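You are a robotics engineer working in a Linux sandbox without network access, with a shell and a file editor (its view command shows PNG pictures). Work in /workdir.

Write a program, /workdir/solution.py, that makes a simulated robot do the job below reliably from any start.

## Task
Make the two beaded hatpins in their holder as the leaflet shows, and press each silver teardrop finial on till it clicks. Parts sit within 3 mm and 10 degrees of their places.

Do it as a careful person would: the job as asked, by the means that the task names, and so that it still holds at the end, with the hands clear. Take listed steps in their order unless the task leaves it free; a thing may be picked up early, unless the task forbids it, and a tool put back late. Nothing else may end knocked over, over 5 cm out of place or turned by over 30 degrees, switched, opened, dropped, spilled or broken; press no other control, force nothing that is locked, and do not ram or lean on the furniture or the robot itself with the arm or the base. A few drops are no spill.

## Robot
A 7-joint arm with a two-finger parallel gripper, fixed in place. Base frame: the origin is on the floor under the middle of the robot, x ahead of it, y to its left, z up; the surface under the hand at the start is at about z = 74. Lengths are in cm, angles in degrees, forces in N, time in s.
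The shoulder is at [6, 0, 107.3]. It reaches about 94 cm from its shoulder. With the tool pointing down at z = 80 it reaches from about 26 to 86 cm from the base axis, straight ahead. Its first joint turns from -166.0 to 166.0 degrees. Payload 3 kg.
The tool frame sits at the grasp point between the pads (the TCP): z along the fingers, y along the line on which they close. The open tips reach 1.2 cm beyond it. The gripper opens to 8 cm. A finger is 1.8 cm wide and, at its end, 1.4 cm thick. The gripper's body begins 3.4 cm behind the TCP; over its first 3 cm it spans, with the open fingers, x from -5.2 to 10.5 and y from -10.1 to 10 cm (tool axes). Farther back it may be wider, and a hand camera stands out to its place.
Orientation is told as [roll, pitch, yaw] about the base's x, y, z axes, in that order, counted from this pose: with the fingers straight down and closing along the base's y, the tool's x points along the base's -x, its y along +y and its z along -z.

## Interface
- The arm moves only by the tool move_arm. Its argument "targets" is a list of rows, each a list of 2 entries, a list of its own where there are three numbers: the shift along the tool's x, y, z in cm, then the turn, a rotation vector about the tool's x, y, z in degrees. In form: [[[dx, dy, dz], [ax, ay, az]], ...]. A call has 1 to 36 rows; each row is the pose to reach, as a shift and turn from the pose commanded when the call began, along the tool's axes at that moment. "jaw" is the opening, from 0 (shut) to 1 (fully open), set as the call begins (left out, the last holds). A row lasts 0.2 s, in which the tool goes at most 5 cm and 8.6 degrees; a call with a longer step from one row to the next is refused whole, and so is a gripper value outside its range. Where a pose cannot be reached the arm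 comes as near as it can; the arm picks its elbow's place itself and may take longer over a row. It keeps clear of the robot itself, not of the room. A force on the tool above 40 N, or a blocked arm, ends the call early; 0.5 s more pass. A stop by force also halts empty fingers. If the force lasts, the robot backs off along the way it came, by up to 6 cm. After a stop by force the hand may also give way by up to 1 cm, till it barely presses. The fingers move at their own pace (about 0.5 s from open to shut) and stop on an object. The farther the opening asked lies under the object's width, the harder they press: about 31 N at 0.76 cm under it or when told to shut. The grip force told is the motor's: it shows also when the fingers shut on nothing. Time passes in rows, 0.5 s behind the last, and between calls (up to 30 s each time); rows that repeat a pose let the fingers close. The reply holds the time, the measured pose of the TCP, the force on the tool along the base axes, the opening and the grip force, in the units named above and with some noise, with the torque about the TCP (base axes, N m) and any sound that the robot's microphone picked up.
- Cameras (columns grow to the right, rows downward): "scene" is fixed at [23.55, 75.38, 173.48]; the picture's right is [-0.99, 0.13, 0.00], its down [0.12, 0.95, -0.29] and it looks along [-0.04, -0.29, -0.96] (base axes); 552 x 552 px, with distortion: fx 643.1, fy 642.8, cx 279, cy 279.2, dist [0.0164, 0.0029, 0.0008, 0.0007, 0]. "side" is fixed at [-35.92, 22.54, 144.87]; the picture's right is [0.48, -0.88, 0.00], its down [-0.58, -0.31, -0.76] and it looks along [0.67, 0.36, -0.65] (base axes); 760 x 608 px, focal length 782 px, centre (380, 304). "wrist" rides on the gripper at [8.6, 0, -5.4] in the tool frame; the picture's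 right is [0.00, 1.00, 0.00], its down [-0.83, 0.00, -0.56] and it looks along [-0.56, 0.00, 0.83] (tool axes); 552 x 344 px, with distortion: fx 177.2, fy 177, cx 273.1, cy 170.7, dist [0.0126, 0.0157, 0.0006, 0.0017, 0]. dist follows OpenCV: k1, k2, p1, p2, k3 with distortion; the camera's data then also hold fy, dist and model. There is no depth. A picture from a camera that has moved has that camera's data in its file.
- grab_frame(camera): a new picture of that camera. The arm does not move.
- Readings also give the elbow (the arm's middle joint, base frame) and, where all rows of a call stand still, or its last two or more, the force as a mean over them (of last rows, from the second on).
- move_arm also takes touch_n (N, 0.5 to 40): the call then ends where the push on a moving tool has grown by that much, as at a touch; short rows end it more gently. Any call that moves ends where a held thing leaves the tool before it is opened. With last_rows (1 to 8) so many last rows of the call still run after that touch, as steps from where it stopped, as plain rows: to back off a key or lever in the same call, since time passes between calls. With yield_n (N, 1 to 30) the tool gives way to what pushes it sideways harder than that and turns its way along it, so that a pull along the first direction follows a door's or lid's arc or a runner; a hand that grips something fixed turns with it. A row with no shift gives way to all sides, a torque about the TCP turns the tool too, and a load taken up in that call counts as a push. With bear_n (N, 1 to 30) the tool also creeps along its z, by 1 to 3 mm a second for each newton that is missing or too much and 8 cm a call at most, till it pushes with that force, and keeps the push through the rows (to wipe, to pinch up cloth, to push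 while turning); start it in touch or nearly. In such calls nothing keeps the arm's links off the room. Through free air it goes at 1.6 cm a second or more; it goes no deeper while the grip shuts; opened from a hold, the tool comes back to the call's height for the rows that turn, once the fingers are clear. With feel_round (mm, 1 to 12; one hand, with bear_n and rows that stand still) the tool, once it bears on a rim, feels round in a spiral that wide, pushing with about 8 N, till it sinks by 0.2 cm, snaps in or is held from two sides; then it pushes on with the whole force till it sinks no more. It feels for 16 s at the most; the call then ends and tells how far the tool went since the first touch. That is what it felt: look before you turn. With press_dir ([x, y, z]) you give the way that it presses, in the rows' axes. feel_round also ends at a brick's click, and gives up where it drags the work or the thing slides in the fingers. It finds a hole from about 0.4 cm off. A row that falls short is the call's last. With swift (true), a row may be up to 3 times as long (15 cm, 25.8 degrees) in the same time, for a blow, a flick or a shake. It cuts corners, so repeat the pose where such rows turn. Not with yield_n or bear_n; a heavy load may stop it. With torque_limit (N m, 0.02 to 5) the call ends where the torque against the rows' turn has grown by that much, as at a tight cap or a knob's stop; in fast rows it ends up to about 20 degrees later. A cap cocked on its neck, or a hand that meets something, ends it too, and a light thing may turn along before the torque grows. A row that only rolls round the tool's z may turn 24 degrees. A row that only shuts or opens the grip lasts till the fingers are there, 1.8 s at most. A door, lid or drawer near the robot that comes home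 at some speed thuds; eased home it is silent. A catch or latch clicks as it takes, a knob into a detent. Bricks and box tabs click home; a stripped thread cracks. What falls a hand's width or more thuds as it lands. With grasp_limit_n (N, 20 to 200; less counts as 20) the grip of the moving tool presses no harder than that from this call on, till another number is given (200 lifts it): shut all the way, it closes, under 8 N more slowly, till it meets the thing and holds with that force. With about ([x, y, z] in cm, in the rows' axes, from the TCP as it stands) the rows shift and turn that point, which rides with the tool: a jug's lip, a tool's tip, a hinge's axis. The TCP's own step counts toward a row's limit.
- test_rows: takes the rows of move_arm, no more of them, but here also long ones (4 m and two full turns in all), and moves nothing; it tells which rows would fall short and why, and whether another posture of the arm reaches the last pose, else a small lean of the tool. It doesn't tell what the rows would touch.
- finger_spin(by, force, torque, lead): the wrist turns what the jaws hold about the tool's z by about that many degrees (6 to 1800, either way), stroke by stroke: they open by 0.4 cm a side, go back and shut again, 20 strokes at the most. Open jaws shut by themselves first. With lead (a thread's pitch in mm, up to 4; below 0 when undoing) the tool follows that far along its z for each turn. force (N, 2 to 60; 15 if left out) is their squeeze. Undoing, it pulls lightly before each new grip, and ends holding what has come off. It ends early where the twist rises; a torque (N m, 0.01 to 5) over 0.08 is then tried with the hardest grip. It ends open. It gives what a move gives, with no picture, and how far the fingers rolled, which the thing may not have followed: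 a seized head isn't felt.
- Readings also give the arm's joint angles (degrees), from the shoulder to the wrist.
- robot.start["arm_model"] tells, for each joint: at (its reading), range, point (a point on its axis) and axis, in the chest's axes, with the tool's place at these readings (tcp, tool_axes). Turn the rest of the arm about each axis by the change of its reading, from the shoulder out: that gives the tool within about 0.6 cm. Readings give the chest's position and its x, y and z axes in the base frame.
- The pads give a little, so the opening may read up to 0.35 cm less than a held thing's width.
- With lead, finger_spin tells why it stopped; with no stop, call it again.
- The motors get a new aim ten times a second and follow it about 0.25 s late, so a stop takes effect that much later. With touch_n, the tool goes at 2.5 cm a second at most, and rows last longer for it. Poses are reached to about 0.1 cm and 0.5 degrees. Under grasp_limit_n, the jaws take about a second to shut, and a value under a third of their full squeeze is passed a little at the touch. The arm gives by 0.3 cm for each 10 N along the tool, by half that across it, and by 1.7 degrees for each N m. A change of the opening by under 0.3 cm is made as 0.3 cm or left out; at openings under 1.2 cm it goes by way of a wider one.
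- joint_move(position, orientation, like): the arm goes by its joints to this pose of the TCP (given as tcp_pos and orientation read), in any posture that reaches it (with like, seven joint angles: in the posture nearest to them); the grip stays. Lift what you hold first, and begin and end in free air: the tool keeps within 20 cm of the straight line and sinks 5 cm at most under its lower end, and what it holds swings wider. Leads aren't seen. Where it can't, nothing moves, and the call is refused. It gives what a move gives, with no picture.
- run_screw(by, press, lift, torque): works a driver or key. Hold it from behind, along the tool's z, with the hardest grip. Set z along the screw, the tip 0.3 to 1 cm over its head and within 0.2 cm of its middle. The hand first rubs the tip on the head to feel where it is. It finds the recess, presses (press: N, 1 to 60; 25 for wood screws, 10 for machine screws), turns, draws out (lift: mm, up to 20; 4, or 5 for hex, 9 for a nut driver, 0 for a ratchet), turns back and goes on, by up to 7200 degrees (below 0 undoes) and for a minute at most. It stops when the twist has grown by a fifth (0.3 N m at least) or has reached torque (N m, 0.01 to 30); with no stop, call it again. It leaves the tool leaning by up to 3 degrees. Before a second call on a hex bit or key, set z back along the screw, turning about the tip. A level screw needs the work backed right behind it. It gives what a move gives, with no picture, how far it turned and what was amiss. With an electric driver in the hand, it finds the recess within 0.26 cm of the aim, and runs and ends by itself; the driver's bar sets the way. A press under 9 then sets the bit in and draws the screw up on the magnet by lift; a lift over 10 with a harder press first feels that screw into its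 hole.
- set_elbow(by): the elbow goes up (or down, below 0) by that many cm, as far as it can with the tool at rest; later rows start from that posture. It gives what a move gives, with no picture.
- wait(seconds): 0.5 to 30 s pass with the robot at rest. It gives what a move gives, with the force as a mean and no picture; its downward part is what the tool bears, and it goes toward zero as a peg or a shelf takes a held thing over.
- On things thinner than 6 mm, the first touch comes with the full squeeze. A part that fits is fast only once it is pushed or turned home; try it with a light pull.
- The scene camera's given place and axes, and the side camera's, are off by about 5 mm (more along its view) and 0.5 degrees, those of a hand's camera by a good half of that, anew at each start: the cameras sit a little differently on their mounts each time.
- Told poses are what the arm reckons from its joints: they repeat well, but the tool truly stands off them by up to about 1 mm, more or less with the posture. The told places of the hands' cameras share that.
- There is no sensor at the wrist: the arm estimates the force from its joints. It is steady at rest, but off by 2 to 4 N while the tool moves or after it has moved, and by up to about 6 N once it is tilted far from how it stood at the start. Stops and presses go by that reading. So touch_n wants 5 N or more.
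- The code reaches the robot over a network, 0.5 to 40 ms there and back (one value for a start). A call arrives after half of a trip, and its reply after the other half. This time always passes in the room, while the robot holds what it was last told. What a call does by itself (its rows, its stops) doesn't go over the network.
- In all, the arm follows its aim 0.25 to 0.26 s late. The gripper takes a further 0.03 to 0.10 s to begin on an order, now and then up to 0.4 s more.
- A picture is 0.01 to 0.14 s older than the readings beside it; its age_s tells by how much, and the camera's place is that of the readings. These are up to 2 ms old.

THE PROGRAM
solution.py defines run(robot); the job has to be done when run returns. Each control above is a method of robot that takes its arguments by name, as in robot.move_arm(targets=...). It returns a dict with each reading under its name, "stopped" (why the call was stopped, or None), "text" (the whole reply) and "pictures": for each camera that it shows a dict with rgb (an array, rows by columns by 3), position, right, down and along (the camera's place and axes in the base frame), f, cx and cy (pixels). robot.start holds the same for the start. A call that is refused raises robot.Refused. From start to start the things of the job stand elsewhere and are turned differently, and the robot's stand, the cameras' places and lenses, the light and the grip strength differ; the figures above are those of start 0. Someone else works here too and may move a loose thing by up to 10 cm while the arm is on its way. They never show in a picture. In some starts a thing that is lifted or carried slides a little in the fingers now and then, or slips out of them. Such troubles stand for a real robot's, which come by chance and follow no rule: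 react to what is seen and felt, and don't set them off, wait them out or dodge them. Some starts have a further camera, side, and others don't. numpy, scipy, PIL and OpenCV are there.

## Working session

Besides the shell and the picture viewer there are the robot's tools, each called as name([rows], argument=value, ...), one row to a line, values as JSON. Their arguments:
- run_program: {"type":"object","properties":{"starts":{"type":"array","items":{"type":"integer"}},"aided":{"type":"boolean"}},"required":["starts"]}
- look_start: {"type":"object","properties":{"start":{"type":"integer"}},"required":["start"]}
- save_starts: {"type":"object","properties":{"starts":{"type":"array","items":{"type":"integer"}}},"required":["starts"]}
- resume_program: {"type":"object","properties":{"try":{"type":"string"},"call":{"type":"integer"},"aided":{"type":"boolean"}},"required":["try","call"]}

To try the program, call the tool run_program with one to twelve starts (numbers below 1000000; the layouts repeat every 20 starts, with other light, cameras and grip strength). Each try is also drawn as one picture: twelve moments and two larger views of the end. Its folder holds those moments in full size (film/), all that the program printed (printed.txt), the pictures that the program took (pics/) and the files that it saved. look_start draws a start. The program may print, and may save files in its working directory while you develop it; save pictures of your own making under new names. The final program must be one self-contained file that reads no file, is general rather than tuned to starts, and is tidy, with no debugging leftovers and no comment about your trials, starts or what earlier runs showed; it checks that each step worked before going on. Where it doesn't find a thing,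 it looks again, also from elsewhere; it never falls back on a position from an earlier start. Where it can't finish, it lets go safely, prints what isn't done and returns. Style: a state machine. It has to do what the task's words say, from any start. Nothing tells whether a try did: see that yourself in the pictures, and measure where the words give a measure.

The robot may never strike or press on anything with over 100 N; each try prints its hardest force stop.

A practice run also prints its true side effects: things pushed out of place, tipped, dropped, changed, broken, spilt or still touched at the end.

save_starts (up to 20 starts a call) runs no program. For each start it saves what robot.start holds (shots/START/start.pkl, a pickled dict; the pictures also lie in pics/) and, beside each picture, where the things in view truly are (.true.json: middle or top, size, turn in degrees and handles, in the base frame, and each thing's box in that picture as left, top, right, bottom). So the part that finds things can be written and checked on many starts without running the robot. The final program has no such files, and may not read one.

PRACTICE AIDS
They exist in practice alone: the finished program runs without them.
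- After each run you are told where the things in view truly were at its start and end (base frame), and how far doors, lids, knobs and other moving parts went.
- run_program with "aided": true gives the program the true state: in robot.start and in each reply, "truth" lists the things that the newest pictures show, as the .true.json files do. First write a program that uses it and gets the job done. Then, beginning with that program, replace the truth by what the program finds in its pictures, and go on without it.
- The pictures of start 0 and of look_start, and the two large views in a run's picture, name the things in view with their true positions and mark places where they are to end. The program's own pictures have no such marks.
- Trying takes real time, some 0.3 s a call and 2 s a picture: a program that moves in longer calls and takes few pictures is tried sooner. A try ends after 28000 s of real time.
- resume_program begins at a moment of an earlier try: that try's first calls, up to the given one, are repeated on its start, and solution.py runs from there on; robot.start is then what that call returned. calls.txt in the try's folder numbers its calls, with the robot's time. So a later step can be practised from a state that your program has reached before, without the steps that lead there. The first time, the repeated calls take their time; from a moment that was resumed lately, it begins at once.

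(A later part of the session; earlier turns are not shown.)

run_program(starts=[321,341,320,322,323,324,325,326,327,328,329,331], aided=true)

```text
start 321: the program ran to its end; ended at 1015 s after 624 calls; force stops 0; side effects: none; picture: runs/044_start321/film.png
truly, at the start (base frame, cm): hatpin middle [47.3, 57.5, 80.8], turned 99.0 degrees; fluted bead middle [28.6, 41.5, 74.4], turned -2.0 degrees; faceted bead middle [3.2, 70.8, 75.0], turned 65.0 degrees; glass pearl middle [23.8, 37.0, 74.7], turned -114.0 degrees; barrel bead middle [24.8, 62.1, 74.8], turned -67.0 degrees; hatpin middle [52.9, 58.5, 80.8], turned 99.0 degrees; barrel bead middle [36.0, 35.8, 74.8], turned 141.0 degrees; fluted bead middle [15.8, 37.3, 74.4], turned -177.0 degrees; faceted bead middle [41.7, 41.0, 75.0], turned -37.0 degrees; glass pearl middle [30.7, 61.8, 74.7], turned -136.0 degrees; teardrop finial middle [52.6, 48.0, 75.4], turned -173.0 degrees; teardrop finial middle [41.0, 59.5, 74.6], turned 14.0 degrees; pin board middle [50.8, 54.6, 75.8], turned 9.0 degrees; hatpin holder middle [29.5, 53.5, 76.8], turned 0.0 degrees
truly, at the end (base frame, cm): hatpin middle [25.9, 53.5, 81.4], turned 135.0 degrees; fluted bead middle [25.9, 53.4, 80.9], turned 26.0 degrees; faceted bead middle [25.9, 53.5, 82.4], turned 135.0 degrees; glass pearl middle [33.1, 53.5, 85.7], turned -83.0 degrees; barrel bead middle [25.9, 53.4, 85.6], turned -47.0 degrees; hatpin middle [33.1, 53.5, 81.4], turned 95.0 degrees; barrel bead middle [33.2, 53.4, 81.3], turned 178.0 degrees; fluted bead middle [33.1, 53.5, 82.5], turned -149.0 degrees; faceted bead middle [33.1, 53.5, 84.0], turned 4.0 degrees; glass pearl middle [25.9, 53.5, 84.1], turned -106.0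 degrees; teardrop finial middle [33.1, 53.5, 87.4], turned -35.0 degrees; teardrop finial middle [25.9, 53.5, 87.4], turned 126.0 degrees; hatpin holder middle [29.5, 53.5, 76.8], turned 0.0 degrees; hatpin leaflet middle [29.6, 75.9, 87.3], turned 0.0 degrees; pin board middle [50.8, 54.6, 75.8], turned 9.0 degrees; bead board middle [9.5, 52.0, 74.6], turned 0.0 degrees
Trouble: the fingers met something beside the silver finial.
Both hatpins are made, and both finials have clicked.
cpu 79 pics 149

start 341: the program ran to its end; ended at 1001 s after 624 calls; force stops 0; side effects: none; picture: runs/044_start341/film.png
truly, at the start (base frame, cm): hatpin middle [47.3, 57.5, 80.8], turned 99.0 degrees; fluted bead middle [28.6, 41.5, 74.4], turned -2.0 degrees; faceted bead middle [3.2, 70.8, 75.0], turned 65.0 degrees; glass pearl middle [23.8, 37.0, 74.7], turned -114.0 degrees; barrel bead middle [24.8, 62.1, 74.8], turned -67.0 degrees; hatpin middle [52.9, 58.5, 80.8], turned 99.0 degrees; barrel bead middle [36.0, 35.8, 74.8], turned 141.0 degrees; fluted bead middle [15.8, 37.3, 74.4], turned -177.0 degrees; faceted bead middle [41.7, 41.0, 75.0], turned -37.0 degrees; glass pearl middle [30.7, 61.8, 74.7], turned -136.0 degrees; teardrop finial middle [52.6, 48.0, 75.4], turned -173.0 degrees; teardrop finial middle [41.0, 59.5, 74.6], turned 14.0 degrees; hatpin holder middle [29.5, 53.5, 76.8], turned 0.0 degrees; pin board middle [50.8, 54.6, 75.8], turned 9.0 degrees; hatpin leaflet middle [29.6, 75.9, 87.3], turned 0.0 degrees; bead board middle [9.5, 52.0, 74.6], turned 0.0 degrees
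truly, at the end (base frame, cm): hatpin middle [25.9, 53.5, 81.4], turned 130.0 degrees; fluted bead middle [26.0, 53.4, 80.9], turned 21.0 degrees; faceted bead middle [25.9, 53.5, 82.4], turned 145.0 degrees; glass pearl middle [33.1, 53.5, 85.7], turned -84.0 degrees; barrel bead middle [25.9, 53.5, 85.6], turned -47.0 degrees; hatpin middle [33.1, 53.5, 81.4], turned 101.0 degrees; barrel bead middle [33.0, 53.5, 81.3], turned -172.0 degrees; fluted bead middle [33.0, 53.5, 82.5], turned -161.0 degrees; faceted bead middle [33.1, 53.4, 84.0], turned 2.0 degrees; glass pearl middle [25.9, 53.5, 84.1], turned -108.0 degrees; teardrop finial middle [33.1, 53.5, 87.4], turned -63.0 degrees; teardrop finial middle [25.9, 53.5, 87.4], turned 175.0 degrees; hatpin holder middle [29.5, 53.5, 76.8], turned 0.0 degrees; hatpin leaflet middle [29.6, 75.9, 87.3], turned 0.0 degrees; pin board middle [50.7, 54.7, 75.8], turned 9.0 degrees; bead board middle [9.5, 52.0, 74.6], turned 0.0 degrees
Trouble: the gold fluted bead has gone from its place.
Both hatpins are made, and both finials have clicked.
cpu 83 pics 156

start 320: the program ran to its end; ended at 944 s after 607 calls; force stops 0; side effects: none; picture: runs/044_start320/film.png
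truly, at the start (base frame, cm): hatpin middle [41.5, 53.3, 80.8], turned 119.0 degrees; fluted bead middle [24.5, 49.8, 74.4], turned 82.0 degrees; faceted bead middle [29.2, 45.9, 75.0], turned -8.0 degrees; glass pearl middle [14.8, 66.1, 74.7], turned -19.0 degrees; barrel bead middle [25.9, 39.8, 74.8], turned 152.0 degrees; hatpin middle [46.4, 56.0, 80.8], turned 119.0 degrees; barrel bead middle [0.1, 72.2, 74.8], turned -6.0 degrees; fluted bead middle [8.1, 42.0, 74.4], turned 149.0 degrees; faceted bead middle [1.9, 60.4, 75.8], turned -19.0 degrees; glass pearl middle [19.1, 48.7, 74.7], turned -90.0 degrees; teardrop finial middle [52.4, 47.3, 75.4], turned 9.0 degrees; teardrop finial middle [25.0, 66.1, 74.6], turned -176.0 degrees; spare green bead middle [-0.5, 56.5, 75.8], turned 90.0 degrees; acorn nut middle [-8.7, 44.0, 75.7], turned 90.0 degrees; bead board middle [4.5, 57.0, 74.6], turned 0.0 degrees; acorn nut middle [-8.7, 50.2, 75.7], turned 90.0 degrees
truly, at the end (base frame, cm): hatpin middle [20.9, 58.5, 81.4], turned 165.0 degrees; fluted bead middle [20.9, 58.5, 80.9], turned 101.0 degrees; faceted bead middle [20.9, 58.5, 82.4], turned 22.0 degrees; glass pearl middle [28.1, 58.5, 85.7], turned -9.0 degrees; barrel bead middle [20.9, 58.4, 85.6], turned -180.0 degrees; hatpin middle [28.1, 58.5, 81.4], turned 132.0 degrees; barrel bead middle [28.2, 58.5, 81.3], turned -107.0 degrees; fluted bead middle [28.1, 58.5, 82.5], turned 153.0 degrees; faceted bead middle [28.1, 58.5, 84.0], turned -19.0 degrees; glass pearl middle [20.9, 58.5, 84.1], turned -67.0 degrees; teardrop finial middle [28.1, 58.5, 87.4], turned -35.0 degrees; teardrop finial middle [20.9, 58.5, 87.4], turned -65.0 degrees; hatpin holder middle [24.5, 58.5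, 76.8], turned 0.0 degrees; hatpin leaflet middle [24.0, 81.1, 87.3], turned -2.0 degrees; pin board middle [45.6, 51.7, 75.8], turned 30.0 degrees; bead board middle [4.5, 57.0, 74.6], turned 0.0 degrees
Trouble: the part slipped out of the fingers.
Trouble: the hatpin is not in its place on the left hatpin.
Trouble: the gold fluted bead has gone from its place.
Both hatpins are made, and both finials have clicked.
cpu 74 pics 153

start 322: the program ran to its end; ended at 947 s after 604 calls; force stops 0; side effects: none; picture: runs/044_start322/film.png
truly, at the start (base frame, cm): hatpin middle [38.9, 69.7, 80.8], turned 90.0 degrees; fluted bead middle [-8.5, 46.3, 74.4], turned 8.0 degrees; faceted bead middle [19.7, 48.5, 75.0], turned -118.0 degrees; glass pearl middle [-1.3, 66.9, 75.5], turned -6.0 degrees; barrel bead middle [6.9, 74.3, 74.8], turned -56.0 degrees; hatpin middle [44.5, 69.7, 80.8], turned 90.0 degrees; barrel bead middle [10.8, 57.0, 74.8], turned -90.0 degrees; fluted bead middle [15.8, 72.2, 74.4], turned -14.0 degrees; faceted bead middle [18.2, 54.5, 75.0], turned 29.0 degrees; glass pearl middle [5.0, 68.3, 75.5], turned -86.0 degrees; teardrop finial middle [27.9, 43.6, 74.6], turned -6.0 degrees; teardrop finial middle [37.8, 53.0, 74.6], turned 31.0 degrees; acorn nut middle [-13.7, 49.0, 75.7], turned 90.0 degrees; acorn nut middle [-17.3, 52.1, 75.7], turned 90.0 degrees; acorn nut middle [-13.7, 55.2, 75.7], turned 90.0 degrees; acorn nut middle [-17.3, 58.3, 75.7], turned 90.0 degrees
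truly, at the end (base frame, cm): hatpin middle [15.9, 63.5, 81.4], turned 127.0 degrees; fluted bead middle [23.2, 63.4, 82.5], turned -11.0 degrees; faceted bead middle [15.9, 63.4, 82.4], turned -98.0 degrees; glass pearl middle [23.1, 63.5, 85.7], turned -96.0 degrees; barrel bead middle [15.9, 63.5, 85.6], turned -56.0 degrees; hatpin middle [23.1, 63.5, 81.4], turned 144.0 degrees; barrel bead middle [23.2, 63.4, 81.3], turned -86.0 degrees; fluted bead middle [16.0, 63.5, 80.9], turned -3.0 degrees; faceted bead middle [23.1, 63.5, 84.0], turned 38.0 degrees; glass pearl middle [15.9, 63.5, 84.1], turned -94.0 degrees; teardrop finial middle [15.9, 63.5, 87.4], turned -70.0 degrees; teardrop finial middle [23.1, 63.5, 87.4], turned -50.0 degrees; hatpin holder middle [19.5, 63.5, 76.8], turned 0.0 degrees; hatpin leaflet middle [14.4, 86.9, 87.3], turned 0.0 degrees; pin board middle [41.8, 66.2, 75.8], turned 0.0 degrees; bead board middle [-0.5, 62.0, 74.6], turned 0.0 degrees
(refused 0 joint_move {'position': [-6.1, 50.2, 115.8], 'orientation': [7.0, 11.7, 42.8], 'like': [65.8, -9.4, 30.8, 115.2, 19.0, 75.1, 48.9]} it found no way there; nothing moved at [53.7, -40.1, 60.9, 137.0, 36.9, 69.8, 93.0] )
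(refused 0 joint_move {'position': [-14.5, 42.9, 114.0], 'orientation': [2.9, 8.7, 23.6], 'like': [59.8, -24.7, 45.8, 126.1, 28.0, 72.4, 70.9]} it found no way there; nothing moved at [53.7, -40.1, 60.9, 137.0, 36.9, 69.8, 93.0] )
(refused 0 joint_move {'position': [-16.9, 39.8, 110.7], 'orientation': [0.8, 5.0, 12.4], 'like': [56.7, -32.4, 53.4, 131.5, 32.4, 71.1, 82.0]} it found no way there; nothing moved at [53.7, -40.1, 60.9, 137.0, 36.9, 69.8, 93.0] )
Trouble: the part slipped out of the fingers.
Both hatpins are made, and both finials have clicked.
cpu 65 pics 147

start 323: the program ran to its end; ended at 956 s after 616 calls; force stops 0; side effects: none; picture: runs/044_start323/film.png
truly, at the start (base frame, cm): hatpin middle [37.7, 64.2, 80.8], turned 86.0 degrees; fluted bead middle [13.4, 59.2, 74.4], turned 151.0 degrees; faceted bead middle [17.9, 59.9, 75.0], turned 25.0 degrees; glass pearl middle [27.8, 76.4, 74.7], turned 76.0 degrees; barrel bead middle [-8.2, 71.6, 74.8], turned 92.0 degrees; hatpin middle [43.3, 63.8, 80.8], turned 86.0 degrees; barrel bead middle [18.6, 55.2, 74.8], turned -22.0 degrees; fluted bead middle [-1.6, 61.7, 75.2], turned -51.0 degrees; faceted bead middle [4.9, 71.2, 75.0], turned -47.0 degrees; glass pearl middle [20.5, 51.6, 74.7], turned -157.0 degrees; teardrop finial middle [40.1, 72.0, 74.6], turned 5.0 degrees; teardrop finial middle [33.8, 72.0, 74.6], turned 74.0 degrees; pin board middle [40.4, 60.6, 75.8], turned -4.0 degrees
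truly, at the end (base frame, cm): hatpin middle [15.8, 68.5, 81.4], turned 126.0 degrees; fluted bead middle [15.9, 68.5, 80.9], turned 156.0 degrees; faceted bead middle [15.9, 68.5, 82.4], turned 35.0 degrees; glass pearl middle [15.9, 68.5, 84.1], turned 74.0 degrees; barrel bead middle [15.9, 68.5, 85.6], turned 22.0 degrees; hatpin middle [23.1, 68.5, 81.4], turned 97.0 degrees; barrel bead middle [23.1, 68.6, 81.3], turned -27.0 degrees; fluted bead middle [23.1, 68.5, 82.5], turned -116.0 degrees; faceted bead middle [23.0, 68.5, 84.0], turned -74.0 degrees; glass pearl middle [23.0, 68.5, 85.7], turned -137.0 degrees; teardrop finial middle [23.1, 68.5, 87.4], turned -95.0 degrees; teardrop finial middle [15.8, 68.5, 87.4], turned -141.0 degrees; hatpin holder middle [19.5, 68.5, 76.8], turned 0.0 degrees; hatpin leaflet middle [25.3, 91.8, 87.3], turned 0.0 degrees; pin board middle [40.3, 60.6, 75.8], turned -4.0 degrees; bead board middle [0.0, 56.6, 74.6], turned -2.0 degrees
Trouble: the gold fluted bead has gone from its place.
Both hatpins are made, and both finials have clicked.
cpu 65 pics 147

start 324: the program ran to its end; ended at 1047 s after 662 calls; force stops 0; side effects: none; picture: runs/044_start324/film.png
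truly, at the start (base frame, cm): hatpin middle [73.8, 23.8, 80.8], turned 47.0 degrees; fluted bead middle [53.2, 40.6, 74.4], turned 87.0 degrees; faceted bead middle [59.6, 40.1, 75.0], turned 40.0 degrees; glass pearl middle [48.4, 30.0, 74.7], turned 7.0 degrees; barrel bead middle [48.9, 21.4, 74.8], turned 42.0 degrees; hatpin middle [77.9, 19.9, 80.8], turned 47.0 degrees; barrel bead middle [36.4, 41.8, 75.6], turned -107.0 degrees; fluted bead middle [41.2, 41.9, 75.2], turned 25.0 degrees; faceted bead middle [50.4, 53.1, 75.0], turned -23.0 degrees; glass pearl middle [57.7, 43.7, 74.7], turned 62.0 degrees; teardrop finial middle [49.7, 44.7, 75.4], turned -143.0 degrees; teardrop finial middle [58.5, 17.8, 74.6], turned -166.0 degrees; spare green bead middle [38.1, 48.1, 75.8], turned 40.0 degrees; bead board middle [41.7, 44.6, 74.6], turned -50.0 degrees; acorn nut middle [29.4, 48.7, 75.7], turned 45.0 degrees; acorn nut middle [25.0, 44.3, 75.7], turned 45.0 degrees
truly, at the end (base frame, cm): hatpin middle [56.1, 33.6, 81.4], turned 84.0 degrees; fluted bead middle [56.2, 33.7, 80.9], turned -19.0 degrees; faceted bead middle [56.1, 33.6, 82.4], turned 61.0 degrees; glass pearl middle [56.2, 33.6, 84.1], turned 61.0 degrees; barrel bead middle [56.1, 33.6, 85.6], turned 79.0 degrees; hatpin middle [61.2, 28.6, 81.4], turned 51.0 degrees; barrel bead middle [61.3, 28.5, 81.3], turned 174.0 degrees; fluted bead middle [61.3, 28.5, 82.5], turned 21.0 degrees; faceted bead middle [61.2, 28.6, 84.0], turned -23.0 degrees; glass pearl middle [61.2, 28.5, 85.7], turned 68.0 degrees; teardrop finial middle [61.2, 28.6, 87.4], turned -64.0 degrees; teardrop finial middle [56.1, 33.6, 87.4], turned 176.0 degrees; hatpin holder middle [58.7, 31.1, 76.8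], turned -45.0 degrees; hatpin leaflet middle [74.7, 46.8, 87.3], turned -45.0 degrees; pin board middle [73.5, 19.3, 75.8], turned -43.0 degrees; bead board middle [41.7, 44.6, 74.6], turned -50.0 degrees
Trouble: the part slipped out of the fingers.
Trouble: the silver finial is not in its place on the right hatpin.
Trouble: the part slipped out of the fingers.
Trouble: the silver finial is not in its place on the right hatpin.
Both hatpins are made, and both finials have clicked.
cpu 86 pics 164

start 325: the program ran to its end; ended at 867 s after 553 calls; force stops 0; side effects: none; picture: runs/044_start325/film.png
truly, at the start (base frame, cm): hatpin middle [52.0, 18.7, 80.8], turned 58.0 degrees; fluted bead middle [21.7, 50.4, 74.4], turned 104.0 degrees; faceted bead middle [49.7, 44.5, 75.0], turned -134.0 degrees; glass pearl middle [36.1, 48.0, 75.5], turned 112.0 degrees; barrel bead middle [36.3, 35.6, 74.8], turned 70.0 degrees; hatpin middle [56.8, 15.8, 80.8], turned 58.0 degrees; barrel bead middle [30.0, 34.2, 74.8], turned 95.0 degrees; fluted bead middle [38.3, 19.0, 74.4], turned 0.0 degrees; faceted bead middle [41.6, 55.9, 75.0], turned 144.0 degrees; glass pearl middle [18.0, 35.7, 74.7], turned 21.0 degrees; teardrop finial middle [61.5, 10.3, 74.6], turned 157.0 degrees; teardrop finial middle [54.5, 20.1, 75.4], turned 168.0 degrees; acorn nut middle [14.4, 47.9, 75.7], turned 45.0 degrees; acorn nut middle [14.0, 52.6, 75.7], turned 45.0 degrees; acorn nut middle [18.7, 52.3, 75.7], turned 45.0 degrees; acorn nut middle [18.4, 57.0, 75.7], turned 45.0 degrees
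truly, at the end (base frame, cm): hatpin middle [45.6, 37.2, 81.4], turned 65.0 degrees; fluted bead middle [45.5, 37.2, 80.9], turned 37.0 degrees; faceted bead middle [45.5, 37.2, 82.4], turned -111.0 degrees; glass pearl middle [50.7, 32.1, 85.7], turned 98.0 degrees; barrel bead middle [45.6, 37.2, 85.6], turned 66.0 degrees; hatpin middle [50.6, 32.1, 81.4], turned 52.0 degrees; barrel bead middle [50.6, 32.1, 81.3], turned 134.0 degrees; fluted bead middle [50.6, 32.0, 82.5], turned 25.0 degrees; faceted bead middle [50.7, 32.1, 84.0], turned 153.0 degrees; glass pearl middle [45.6, 37.1, 84.1], turned 11.0 degrees; teardrop finial middle [45.6, 37.2, 87.4], turned -155.0 degrees; teardrop finial middle [50.6, 32.1, 87.4], turned -119.0 degrees; hatpin holder middle [48.1, 34.6, 76.8], turned -45.0 degrees; hatpin leaflet middle [69.6, 43.4, 87.3], turned -44.0 degrees; pin board middle [52.7, 14.3, 75.8], turned -32.0 degrees; bead board middle [32.9, 47.7, 74.6], turned -45.0 degrees
Both hatpins are made, and both finials have clicked.
cpu 55 pics 132

start 326: the program ran to its end; ended at 902 s after 584 calls; force stops 0; side effects: none; picture: runs/044_start326/film.png
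truly, at the start (base frame, cm): hatpin middle [42.9, 63.5, 80.8], turned 89.0 degrees; fluted bead middle [19.9, 67.3, 74.4], turned -14.0 degrees; faceted bead middle [12.7, 42.6, 75.0], turned -160.0 degrees; glass pearl middle [46.4, 41.9, 74.7], turned -124.0 degrees; barrel bead middle [-0.5, 53.4, 74.8], turned 64.0 degrees; hatpin middle [48.5, 63.4, 80.8], turned 89.0 degrees; barrel bead middle [28.2, 48.9, 74.8], turned 67.0 degrees; fluted bead middle [35.3, 66.7, 74.4], turned -168.0 degrees; faceted bead middle [6.2, 45.3, 75.0], turned 74.0 degrees; glass pearl middle [29.8, 42.2, 74.7], turned 143.0 degrees; teardrop finial middle [33.8, 44.3, 74.6], turned 35.0 degrees; teardrop finial middle [61.1, 48.4, 74.6], turned -52.0 degrees; hatpin holder middle [29.5, 58.5, 76.8], turned 0.0 degrees; pin board middle [45.8, 60.0, 75.8], turned -1.0 degrees
truly, at the end (base frame, cm): hatpin middle [25.9, 58.5, 81.4], turned 128.0 degrees; fluted bead middle [25.9, 58.5, 80.9], turned -23.0 degrees; faceted bead middle [25.9, 58.5, 82.4], turned -145.0 degrees; glass pearl middle [25.8, 58.5, 84.1], turned -84.0 degrees; barrel bead middle [25.9, 58.5, 85.6], turned 158.0 degrees; hatpin middle [33.1, 58.5, 81.4], turned 155.0 degrees; barrel bead middle [33.1, 58.5, 81.3], turned 97.0 degrees; fluted bead middle [33.0, 58.5, 82.5], turned 155.0 degrees; faceted bead middle [33.1, 58.6, 84.0], turned 70.0 degrees; glass pearl middle [33.1, 58.5, 85.7], turned 145.0 degrees; teardrop finial middle [33.1, 58.5, 87.4], turned -47.0 degrees; teardrop finial middle [25.9, 58.5, 87.4], turned -80.0 degrees; hatpin holder middle [29.5, 58.5, 76.8], turned 0.0 degrees; hatpin leaflet middle [32.2, 80.5, 87.3], turned 0.0 degrees; pin board middle [45.6, 60.1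, 75.8], turned 0.0 degrees; bead board middle [9.5, 57.0, 74.6], turned 0.0 degrees
Trouble: the gold fluted bead has gone from its place.
Both hatpins are made, and both finials have clicked.
cpu 60 pics 143

start 327: the program ran to its end; ended at 1052 s after 656 calls; force stops 0; side effects: none; picture: runs/044_start327/film.png
truly, at the start (base frame, cm): hatpin middle [44.7, 68.5, 80.8], turned 82.0 degrees; fluted bead middle [12.4, 78.1, 74.4], turned 28.0 degrees; faceted bead middle [26.0, 76.7, 75.0], turned -11.0 degrees; glass pearl middle [30.5, 57.3, 74.7], turned 54.0 degrees; barrel bead middle [22.0, 78.1, 74.8], turned 32.0 degrees; hatpin middle [50.2, 67.7, 80.8], turned 82.0 degrees; barrel bead middle [17.2, 78.6, 74.8], turned -160.0 degrees; fluted bead middle [-0.7, 72.3, 74.4], turned -32.0 degrees; faceted bead middle [2.0, 78.6, 75.0], turned 146.0 degrees; glass pearl middle [34.1, 51.6, 74.7], turned -156.0 degrees; teardrop finial middle [49.4, 76.9, 74.6], turned -6.0 degrees; teardrop finial middle [48.1, 73.3, 74.6], turned 101.0 degrees; acorn nut middle [-3.7, 54.0, 75.7], turned 90.0 degrees; acorn nut middle [-3.7, 60.2, 75.7], turned 90.0 degrees; acorn nut middle [-7.3, 57.1, 75.7], turned 90.0 degrees; spare green bead middle [4.5, 66.5, 75.8], turned 90.0 degrees
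truly, at the end (base frame, cm): hatpin middle [25.9, 68.5, 81.4], turned 116.0 degrees; fluted bead middle [25.9, 68.5, 80.9], turned 27.0 degrees; faceted bead middle [25.9, 68.4, 82.4], turned -14.0 degrees; glass pearl middle [25.8, 68.5, 84.1], turned 62.0 degrees; barrel bead middle [25.9, 68.5, 85.6], turned 41.0 degrees; hatpin middle [33.1, 68.5, 81.4], turned 135.0 degrees; barrel bead middle [33.1, 68.5, 81.3], turned -157.0 degrees; fluted bead middle [33.1, 68.5, 82.5], turned 87.0 degrees; faceted bead middle [33.1, 68.4, 84.0], turned -168.0 degrees; glass pearl middle [33.1, 68.5, 85.7], turned -126.0 degrees; teardrop finial middle [33.1, 68.5, 87.4], turned -86.0 degrees; teardrop finial middle [25.9, 68.5, 87.4], turned 175.0 degrees; hatpin holder middle [29.5, 68.5, 76.8], turned 0.0 degrees; hatpin leaflet middle [30.8, 91.4, 87.3], turned -1.0 degrees; pin board middle [46.5, 61.1, 75.8], turned -9.0 degrees; bead board middle [9.5, 67.0, 74.6], turned 0.0 degrees
Both hatpins are made, and both finials have clicked.
cpu 74 pics 150

start 328: the program ran to its end; ended at 925 s after 599 calls; force stops 0; side effects: none; picture: runs/044_start328/film.png
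truly, at the start (base frame, cm): hatpin middle [44.8, 69.1, 80.8], turned 72.0 degrees; fluted bead middle [0.5, 56.3, 75.2], turned -74.0 degrees; faceted bead middle [-2.7, 80.1, 75.0], turned -66.0 degrees; glass pearl middle [16.0, 44.4, 74.7], turned 154.0 degrees; barrel bead middle [10.4, 73.1, 74.8], turned 73.0 degrees; hatpin middle [50.2, 67.4, 80.8], turned 72.0 degrees; barrel bead middle [21.8, 70.3, 74.8], turned 124.0 degrees; fluted bead middle [-5.1, 66.0, 74.4], turned 117.0 degrees; faceted bead middle [2.5, 50.5, 75.0], turned 65.0 degrees; glass pearl middle [17.2, 49.8, 74.7], turned 167.0 degrees; teardrop finial middle [16.0, 74.0, 74.6], turned 82.0 degrees; teardrop finial middle [22.6, 44.4, 74.6], turned 49.0 degrees; spare green bead middle [-0.5, 61.5, 75.8], turned 90.0 degrees; bead board middle [4.5, 62.0, 74.6], turned 0.0 degrees; acorn nut middle [-8.7, 55.2, 75.7], turned 90.0 degrees; acorn nut middle [-8.7, 49.0, 75.7], turned 90.0 degrees
truly, at the end (base frame, cm): hatpin middle [20.9, 63.5, 81.4], turned 94.0 degrees; fluted bead middle [20.9, 63.5, 80.9], turned -4.0 degrees; faceted bead middle [20.9, 63.5, 82.4], turned 134.0 degrees; glass pearl middle [20.9, 63.5, 84.1], turned 166.0 degrees; barrel bead middle [20.8, 63.6, 85.6], turned 71.0 degrees; hatpin middle [28.0, 63.5, 81.4], turned 110.0 degrees; barrel bead middle [28.0, 63.4, 81.3], turned 113.0 degrees; fluted bead middle [28.0, 63.4, 82.5], turned 25.0 degrees; faceted bead middle [28.0, 63.5, 84.0], turned 68.0 degrees; glass pearl middle [28.0, 63.5, 85.7], turned 177.0 degrees; teardrop finial middle [20.9, 63.5, 87.4], turned -65.0 degrees; teardrop finial middle [28.0, 63.5, 87.4], turned -49.0 degrees; hatpin holder middle [24.5, 63.5, 76.8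], turned 0.0 degrees; hatpin leaflet middle [24.8, 86.7, 87.3], turned 1.0 degrees; pin board middle [46.4, 65.0, 75.8], turned -17.0 degrees; bead board middle [4.5, 62.0, 74.6], turned 0.0 degrees
Both hatpins are made, and both finials have clicked.
cpu 59 pics 143

start 329: the program ran to its end; ended at 910 s after 592 calls; force stops 0; side effects: none; picture: runs/044_start329/film.png
truly, at the start (base frame, cm): hatpin middle [68.5, 27.1, 80.8], turned 56.0 degrees; fluted bead middle [53.6, 20.2, 74.4], turned -6.0 degrees; faceted bead middle [47.7, 49.1, 75.0], turned -53.0 degrees; glass pearl middle [33.4, 40.0, 75.5], turned -81.0 degrees; barrel bead middle [48.3, 68.4, 74.8], turned 14.0 degrees; hatpin middle [73.1, 23.9, 80.8], turned 56.0 degrees; barrel bead middle [59.8, 14.5, 74.8], turned -32.0 degrees; fluted bead middle [38.1, 45.6, 75.2], turned 179.0 degrees; faceted bead middle [45.7, 20.6, 75.0], turned 174.0 degrees; glass pearl middle [54.2, 46.2, 74.7], turned -127.0 degrees; teardrop finial middle [59.6, 44.2, 74.6], turned 29.0 degrees; teardrop finial middle [63.4, 8.1, 74.6], turned 135.0 degrees; bead board middle [35.1, 41.3, 74.6], turned -47.0 degrees; spare green bead middle [31.3, 44.6, 75.8], turned 43.0 degrees; hatpin holder middle [55.2, 34.6, 76.8], turned -45.0 degrees; acorn nut middle [21.4, 47.9, 75.7], turned 45.0 degrees
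truly, at the end (base frame, cm): hatpin middle [52.6, 37.2, 81.4], turned 81.0 degrees; fluted bead middle [52.6, 37.2, 80.9], turned 20.0 degrees; faceted bead middle [52.5, 37.2, 82.4], turned -58.0 degrees; glass pearl middle [52.6, 37.3, 84.1], turned -78.0 degrees; barrel bead middle [52.5, 37.2, 85.6], turned -131.0 degrees; hatpin middle [57.7, 32.1, 81.4], turned 52.0 degrees; barrel bead middle [57.7, 32.1, 81.3], turned -5.0 degrees; fluted bead middle [57.6, 32.2, 82.5], turned 108.0 degrees; faceted bead middle [57.6, 32.1, 84.0], turned -171.0 degrees; glass pearl middle [57.7, 32.2, 85.7], turned -120.0 degrees; teardrop finial middle [52.6, 37.2, 87.4], turned -134.0 degrees; teardrop finial middle [57.7, 32.1, 87.4], turned -94.0 degrees; hatpin holder middle [55.2, 34.6, 76.8], turned -45.0 degrees; hatpin leaflet middle [71.1, 50.6, 87.3], turned -45.0 degrees; pin board middle [68.9, 22.7, 75.8], turned -34.0 degrees; bead board middle [35.1, 41.3, 74.6], turned -47.0 degrees
Both hatpins are made, and both finials have clicked.
cpu 51 pics 137

start 331: the program ran to its end; ended at 930 s after 597 calls; force stops 1, the hardest at 40 N; side effects: none; picture: runs/044_start331/film.png
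truly, at the start (base frame, cm): hatpin middle [42.9, 69.7, 80.8], turned 92.0 degrees; fluted bead middle [17.5, 64.0, 74.7], turned -98.0 degrees; faceted bead middle [7.2, 49.4, 75.0], turned 179.0 degrees; glass pearl middle [27.6, 60.5, 74.7], turned 20.0 degrees; barrel bead middle [13.2, 50.7, 74.8], turned 6.0 degrees; hatpin middle [48.4, 69.9, 80.8], turned 92.0 degrees; barrel bead middle [35.4, 49.8, 74.8], turned 20.0 degrees; fluted bead middle [25.9, 49.4, 74.4], turned 9.0 degrees; faceted bead middle [35.1, 57.4, 75.0], turned 106.0 degrees; glass pearl middle [26.6, 76.0, 74.7], turned 82.0 degrees; teardrop finial middle [56.4, 62.1, 74.6], turned 164.0 degrees; teardrop finial middle [40.8, 57.1, 74.5], turned -110.0 degrees; hatpin holder middle [29.5, 68.5, 76.8], turned 0.0 degrees; bead board middle [9.6, 67.7, 74.6], turned -3.0 degrees; spare green bead middle [4.6, 67.5, 75.8], turned 87.0 degrees; acorn board middle [-5.5, 66.0, 74.4], turned 0.0 degrees
truly, at the end (base frame, cm): hatpin middle [25.9, 68.5, 81.4], turned 126.0 degrees; fluted bead middle [33.1, 68.5, 82.5], turned -15.0 degrees; faceted bead middle [25.8, 68.5, 82.4], turned -171.0 degrees; glass pearl middle [33.1, 68.4, 85.7], turned 21.0 degrees; barrel bead middle [25.9, 68.5, 85.6], turned 18.0 degrees; hatpin middle [33.1, 68.5, 81.4], turned 147.0 degrees; barrel bead middle [33.1, 68.5, 81.3], turned 49.0 degrees; fluted bead middle [25.9, 68.5, 80.9], turned 25.0 degrees; faceted bead middle [33.1, 68.4, 84.0], turned 136.0 degrees; glass pearl middle [25.9, 68.5, 84.1], turned 93.0 degrees; teardrop finial middle [25.9, 68.5, 87.4], turned -80.0 degrees; teardrop finial middle [33.1, 68.5, 87.4], turned 137.0 degrees; hatpin holder middle [29.5, 68.5, 76.8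], turned 0.0 degrees; hatpin leaflet middle [31.0, 89.3, 87.3], turned 3.0 degrees; pin board middle [45.8, 66.4, 75.8], turned 2.0 degrees; bead board middle [9.6, 67.7, 74.6], turned -3.0 degrees
Trouble: no silver finial is to be seen.
Both hatpins are made, and both finials have clicked.
cpu 65 pics 138
```

```bash
cd /workdir && for r in 044_start321 044_start341 043_start301 044_start324 044_start331; do echo == $r; python3 an.py $r 2>&1 | cut -c1-200 | grep -i -E "silver|MOVE" | grep -v -E " (clear|verify|recover) " ; done
```

```text
== 044_start321
69 choose_part silver n442 p3 sc 0.52 ld 0.20 lean 90/94 err [-0.01  0.01 -0.02] y92 t-5 p85 g[-0.55  1.1 ]  
70 pick_up silver n454 p1 open 1.75 held [-0.04  0.    0.72] the fingers met something beside the silver finial
72 survey silver n465 p6  
74 choose_part silver n479 p3 sc 0.52 ld 0.19 lean 90/94 err [ 0.    0.03 -0.02] y-140 t5 p-0 g[0.55 0.85] MOVE 
75 pick_up silver n489 p1 open 1.96 held [ 0.52 -0.    0.84] 
76 put_down silver n497 p0 78.22:-2 75.3:-0! 75.4:0 77.34:0 
78 choose_part silver n506 p3 sc 0.47 ld 0.13 lean 90/90 err [-0.   -0.04 -0.02] y42 t10 p-80 g[0.28 0.92]  
79 pick_up silver n512 p1 open 1.08 held [0.29 0.   0.99] 
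80 aim silver n522 p2 meas [0. 0. 0.] a0.0,0.0 true [ 0.04  0.04 -0.04] tl 1 pin 0.23 [ 0.03 -0.15] 
81 put_in silver n529 p1 87.53:-2! 87.53:-4 
83 press silver n543 p0 91.17:-2 92.55:-0 89.66:2! 89.62:5 89.6:9 89.63:10 89.5:12snap 90.5:-0 
85 choose_part silver n559 p3 sc 0.51 ld 0.17 lean 90/90 err [ 0.08  0.03 -0.02] y-170 t10 p-80 g[0.28 0.92]  
86 pick_up silver n567 p1 open 1.08 held [0.26 0.   0.93] 
87 aim silver n574 p2 meas [0. 0. 0.] a0.0,0.0 true [-0.03  0.03 -0.07] tl 0 pin 0.08 [-0.   -0.12] 
88 put_in silver n581 p1 87.42:-2! 87.42:-2 
90 press silver n597 p0 91.16:-2 92.51:1 89.63:2! 89.61:6 89.6:9 89.59:11 89.6:15 89.49:14snap 90.96:0 
== 044_start341
74 choose_part silver n482 p3 sc 0.49 ld 0.15 lean 90/94 err [ 0.    0.02 -0.02] y-128 t0 p-90 g[0.55 0.72] MOVE 
75 pick_up silver n494 p1 open 1.09 held [ 0.53 -0.    0.71] 
76 put_down silver n503 p0 78.29:-1 75.24:-0 75.24:-0 77.28:0 
78 choose_part silver n511 p3 sc 0.50 ld 0.15 lean 93/90 err [-0.01 -0.07 -0.02] y63 t10 p-83 g[0.28 0.91]  
79 pick_up silver n517 p1 open 1.09 held [ 0.31 -0.    0.91] 
80 aim silver n524 p2 meas [0. 0. 0.] a0.0,-0.0 true [ 0.01  0.04 -0.01] tl 3 pin 0.23 [ 0.08 -0.28] 
81 put_in silver n531 p1 87.66:2! 87.65:2 
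83 press silver n548 p0 91.25:0 92.67:1 89.77:1! 89.76:6 89.75:10 89.74:11 89.63:12snap 90.68:-2 
85 choose_part silver n562 p3 sc 0.49 ld 0.16 lean 90/90 err [ 0.06  0.01 -0.02] y-172 t10 p-80 g[0.28 0.92]  
86 pick_up silver n570 p1 open 1.07 held [ 0.3  -0.    0.95] 
87 aim silver n577 p2 meas [0. 0. 0.] a0.0,-0.0 true [ 0.04  0.01 -0.02] tl 1 pin 0.12 [0.05 0.08] 
88 put_in silver n584 p1 87.67:3! 87.67:2 
90 press silver n598 p0 91.23:2 92.65:0 89.77:1! 89.74:7 89.75:8 89.7:10 89.63:12snap 91.13:-0 
== 043_start301
90 choose_part silver n618 p3 sc 0.49 ld 0.17 lean 90/94 err [ 0.01  0.03 -0.02] y100 t5 p95 g[0.28 1.07] MOVE 
91 pick_up silver n630 p1 open 1.68 held [0.   0.   0.71] the fingers met something beside the silver finial
93 survey silver n640 p6  
95 choose_part silver n653 p3 sc 0.48 ld 0.17 lean 90/94 err [ 0.01  0.05 -0.02] y-140 t5 p-0 g[0.55 0.85] MOVE 
96 pick_up silver n663 p1 open 1.94 held [ 0.58 -0.    0.91] 
97 put_down silver n671 p0 78.4:0 75.43:-1 75.44:-1 77.36:-2 
99 choose_part silver n679 p3 sc 0.44 ld 0.11 lean 92/94 err [-0.05 -0.05 -0.02] y48 t10 p-82 g[0.28 0.91]  
100 pick_up silver n686 p1 open 1.1 held [ 0.23 -0.    0.95] 
101 aim silver n696 p2 meas [0. 0. 0.] a0.0,0.0 true [0.03 0.   0.03] tl 2 pin 0.22 [-0.14  0.03] 
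102 put_in silver n703 p2 87.56:2 
103 aim silver n713 p2 meas [0. 0. 0.] a0.0,0.0 true [0.04 0.02 0.04] tl 2 pin 0.21 [-0.03  0.11] 
104 put_in silver n719 p1 87.58:-0! 87.58:-1 
106 press silver n736 p0 91.24:-1 92.67:-0 89.76:-0! 89.73:8 89.72:10 89.7:13 89.7:16 89.65:17 89.56:17 89.55:22 89.57:23 89.55:28 89.55:30 89.56:34 89.57:16snap 90.68:-1 
108 choose_part silver n759 p3 sc 0.50 ld 0.15 lean 90/90 err [ 0.03  0.04 -0.02] y-172 t10 p-80 g[0.28 0.92]  
109 pick_up silver n767 p1 open 1.07 held [0.27 0.   0.96] 
110 aim silver n778 p0  the part slipped out of the fingers
114 survey silver n787 p6  
116 choose_part silver n800 p3 sc 0.47 ld 0.17 lean 90/90 err [ 0.04  0.02 -0.02] y-172 t10 p-80 g[0.28 0.92]  
117 pick_up silver n806 p1 open 1.07 held [0.27 0.   0.91] 
118 aim silver n813 p2 meas [0. 0. 0.] a0.0,0.0 true [-0.01 -0.05 -0.  ] tl 0 pin 0.09 [-0.    0.12] 
119 put_in silver n820 p2 87.6:2 87.47:-3 87.48:-2 
121 press silver n847 p0 91.29:-2 92.68:-1 89.77:-0! 89.72:8 89.72:9 89.74:12 89.71:14 89.62:17snap 91.11:-2 
== 044_start324
66 choose_part silver n417 p3 sc 0.45 ld 0.18 lean 90/90 err [ 0.02  0.06 -0.02] y22 t0 p90 g[-0.28  0.72]  
67 pick_up silver n427 p1 open 1.13 held [-0.25  0.    0.73] 
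68 aim silver n437 p2 meas [0. 0. 0.] a0.0,0.0 true [ 0.03 -0.03 -0.12] tl 2 pin 0.19 [ 0.11 -0.02] 
69 put_in silver n444 p1 87.38:0! 87.37:0 
71 press silver n461 p0 91.2:-0 92.57:3 89.78:4! 89.75:6 89.74:7 89.75:11 89.74:13 89.73:14 89.62:15snap 90.66:-1 
73 choose_part silver n477 p6 sc 0.50 ld 0.17 lean 90/90 err [ 0.04  0.06 -0.02] y55 t5 p95 g[0.  0.8] MOVE 
74 pick_up silver n500 p1 open 1.1 held [-0.02 -0.    0.84] 
75 put_down silver n507 p0 78.42:2 75.42:4 75.33:3 77.3:1 
77 choose_part silver n515 p3 sc 0.45 ld 0.13 lean 90/90 err [ 0.01 -0.02 -0.02] y27 t10 p-80 g[0.28 0.92]  
78 pick_up silver n522 p1 open 1.09 held [ 0.32 -0.    0.89] 
79 aim silver n529 p0  the part slipped out of the fingers
83 survey silver n536 p6  
85 choose_part silver n549 p5 sc 0.18 ld 0.06 lean 8/0 err [-0.01  0.04  0.  ] y10 t5 p8 g[0.   0.73]  
86 pick_up silver n560 p1 open 1.09 held [ 0.   -0.    0.74] 
87 aim silver n569 p0  the part slipped out of the fingers
91 survey silver n575 p6  
93 choose_part silver n588 p3 sc 0.47 ld 0.11 lean 112/112 err [ 0.03 -0.01 -0.05] y-151 t-20 p92 g[-0.28  1.01]  
94 pick_up silver n599 p1 open 1.09 held [-0.28 -0.    1.05] 
95 aim silver n610 p2 meas [0. 0. 0.] a0.0,0.0 true [0.06 0.02 0.  ] tl 1 pin 0.21 [-0.04  0.09] 
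96 put_in silver n617 p1 87.35:-0! 87.35:-2 
98 press silver n633 p0 91.26:1 92.69:2 89.76:3! 89.75:7 89.74:10 89.75:12 89.63:13snap 91.15:-0 
== 044_start331
67 choose_part silver n428 p3 sc 0.47 ld 0.13 lean 90/90 err [ 0.11  0.03 -0.02] y162 t15 p-75 g[0.28 1.02]  
68 pick_up silver n436 p1 open 1.12 held [0.28 0.   1.06] 
69 aim silver n443 p2 meas [0. 0. 0.] a0.0,0.0 true [-0.06  0.07 -0.  ] tl 1 pin 0.26 [-0.05  0.04] 
70 put_in silver n452 p1 87.7:2! 87.7:1 
72 press silver n469 p0 91.18:-1 92.62:-1 89.72:2! 89.7:6 89.71:8 89.7:11 89.69:11 89.69:12 89.68:16 89.67:17 89.6:19 90.53:-2 
74 choose_part silver n487 p0  no silver finial is to be seen
76 survey silver n487 p5  
78 choose_part silver n499 p3 sc 0.48 ld 0.16 lean 112/111 err [ 0.01 -0.01  0.05] y56 t5 p-108 g[-0.55  0.65] MOVE 
79 pick_up silver n505 p1 open 1.08 held [-0.51 -0.    0.67] 
80 put_down silver n512 p0 78.37:1 75.37:0 75.37:-1 77.34:-0 
82 choose_part silver n519 p3 sc 0.47 ld 0.14 lean 90/94 err [ 0.06 -0.04 -0.02] y73 t10 p-80 g[0.28 0.92]  
83 pick_up silver n525 p1 open 1.12 held [ 0.27 -0.    0.99] 
84 aim silver n532 p2 meas [0. 0. 0.] a0.0,-0.0 true [ 0.    0.03 -0.01] tl 3 pin 0.11 [ 0.04 -0.11] 
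85 put_in silver n541 p1 87.62:1! 87.63:-0 
87 press silver n557 p0 91.18:-0 92.63:1 89.72:2! 89.72:6 89.71:8 89.7:10 89.69:12 89.69:13 89.67:17 89.64:17 89.6:19 89.55:21 89.56:23 89.56:26 89.52:29 89.52:31 89.52:33 89.54:16 91.46:-0 
```

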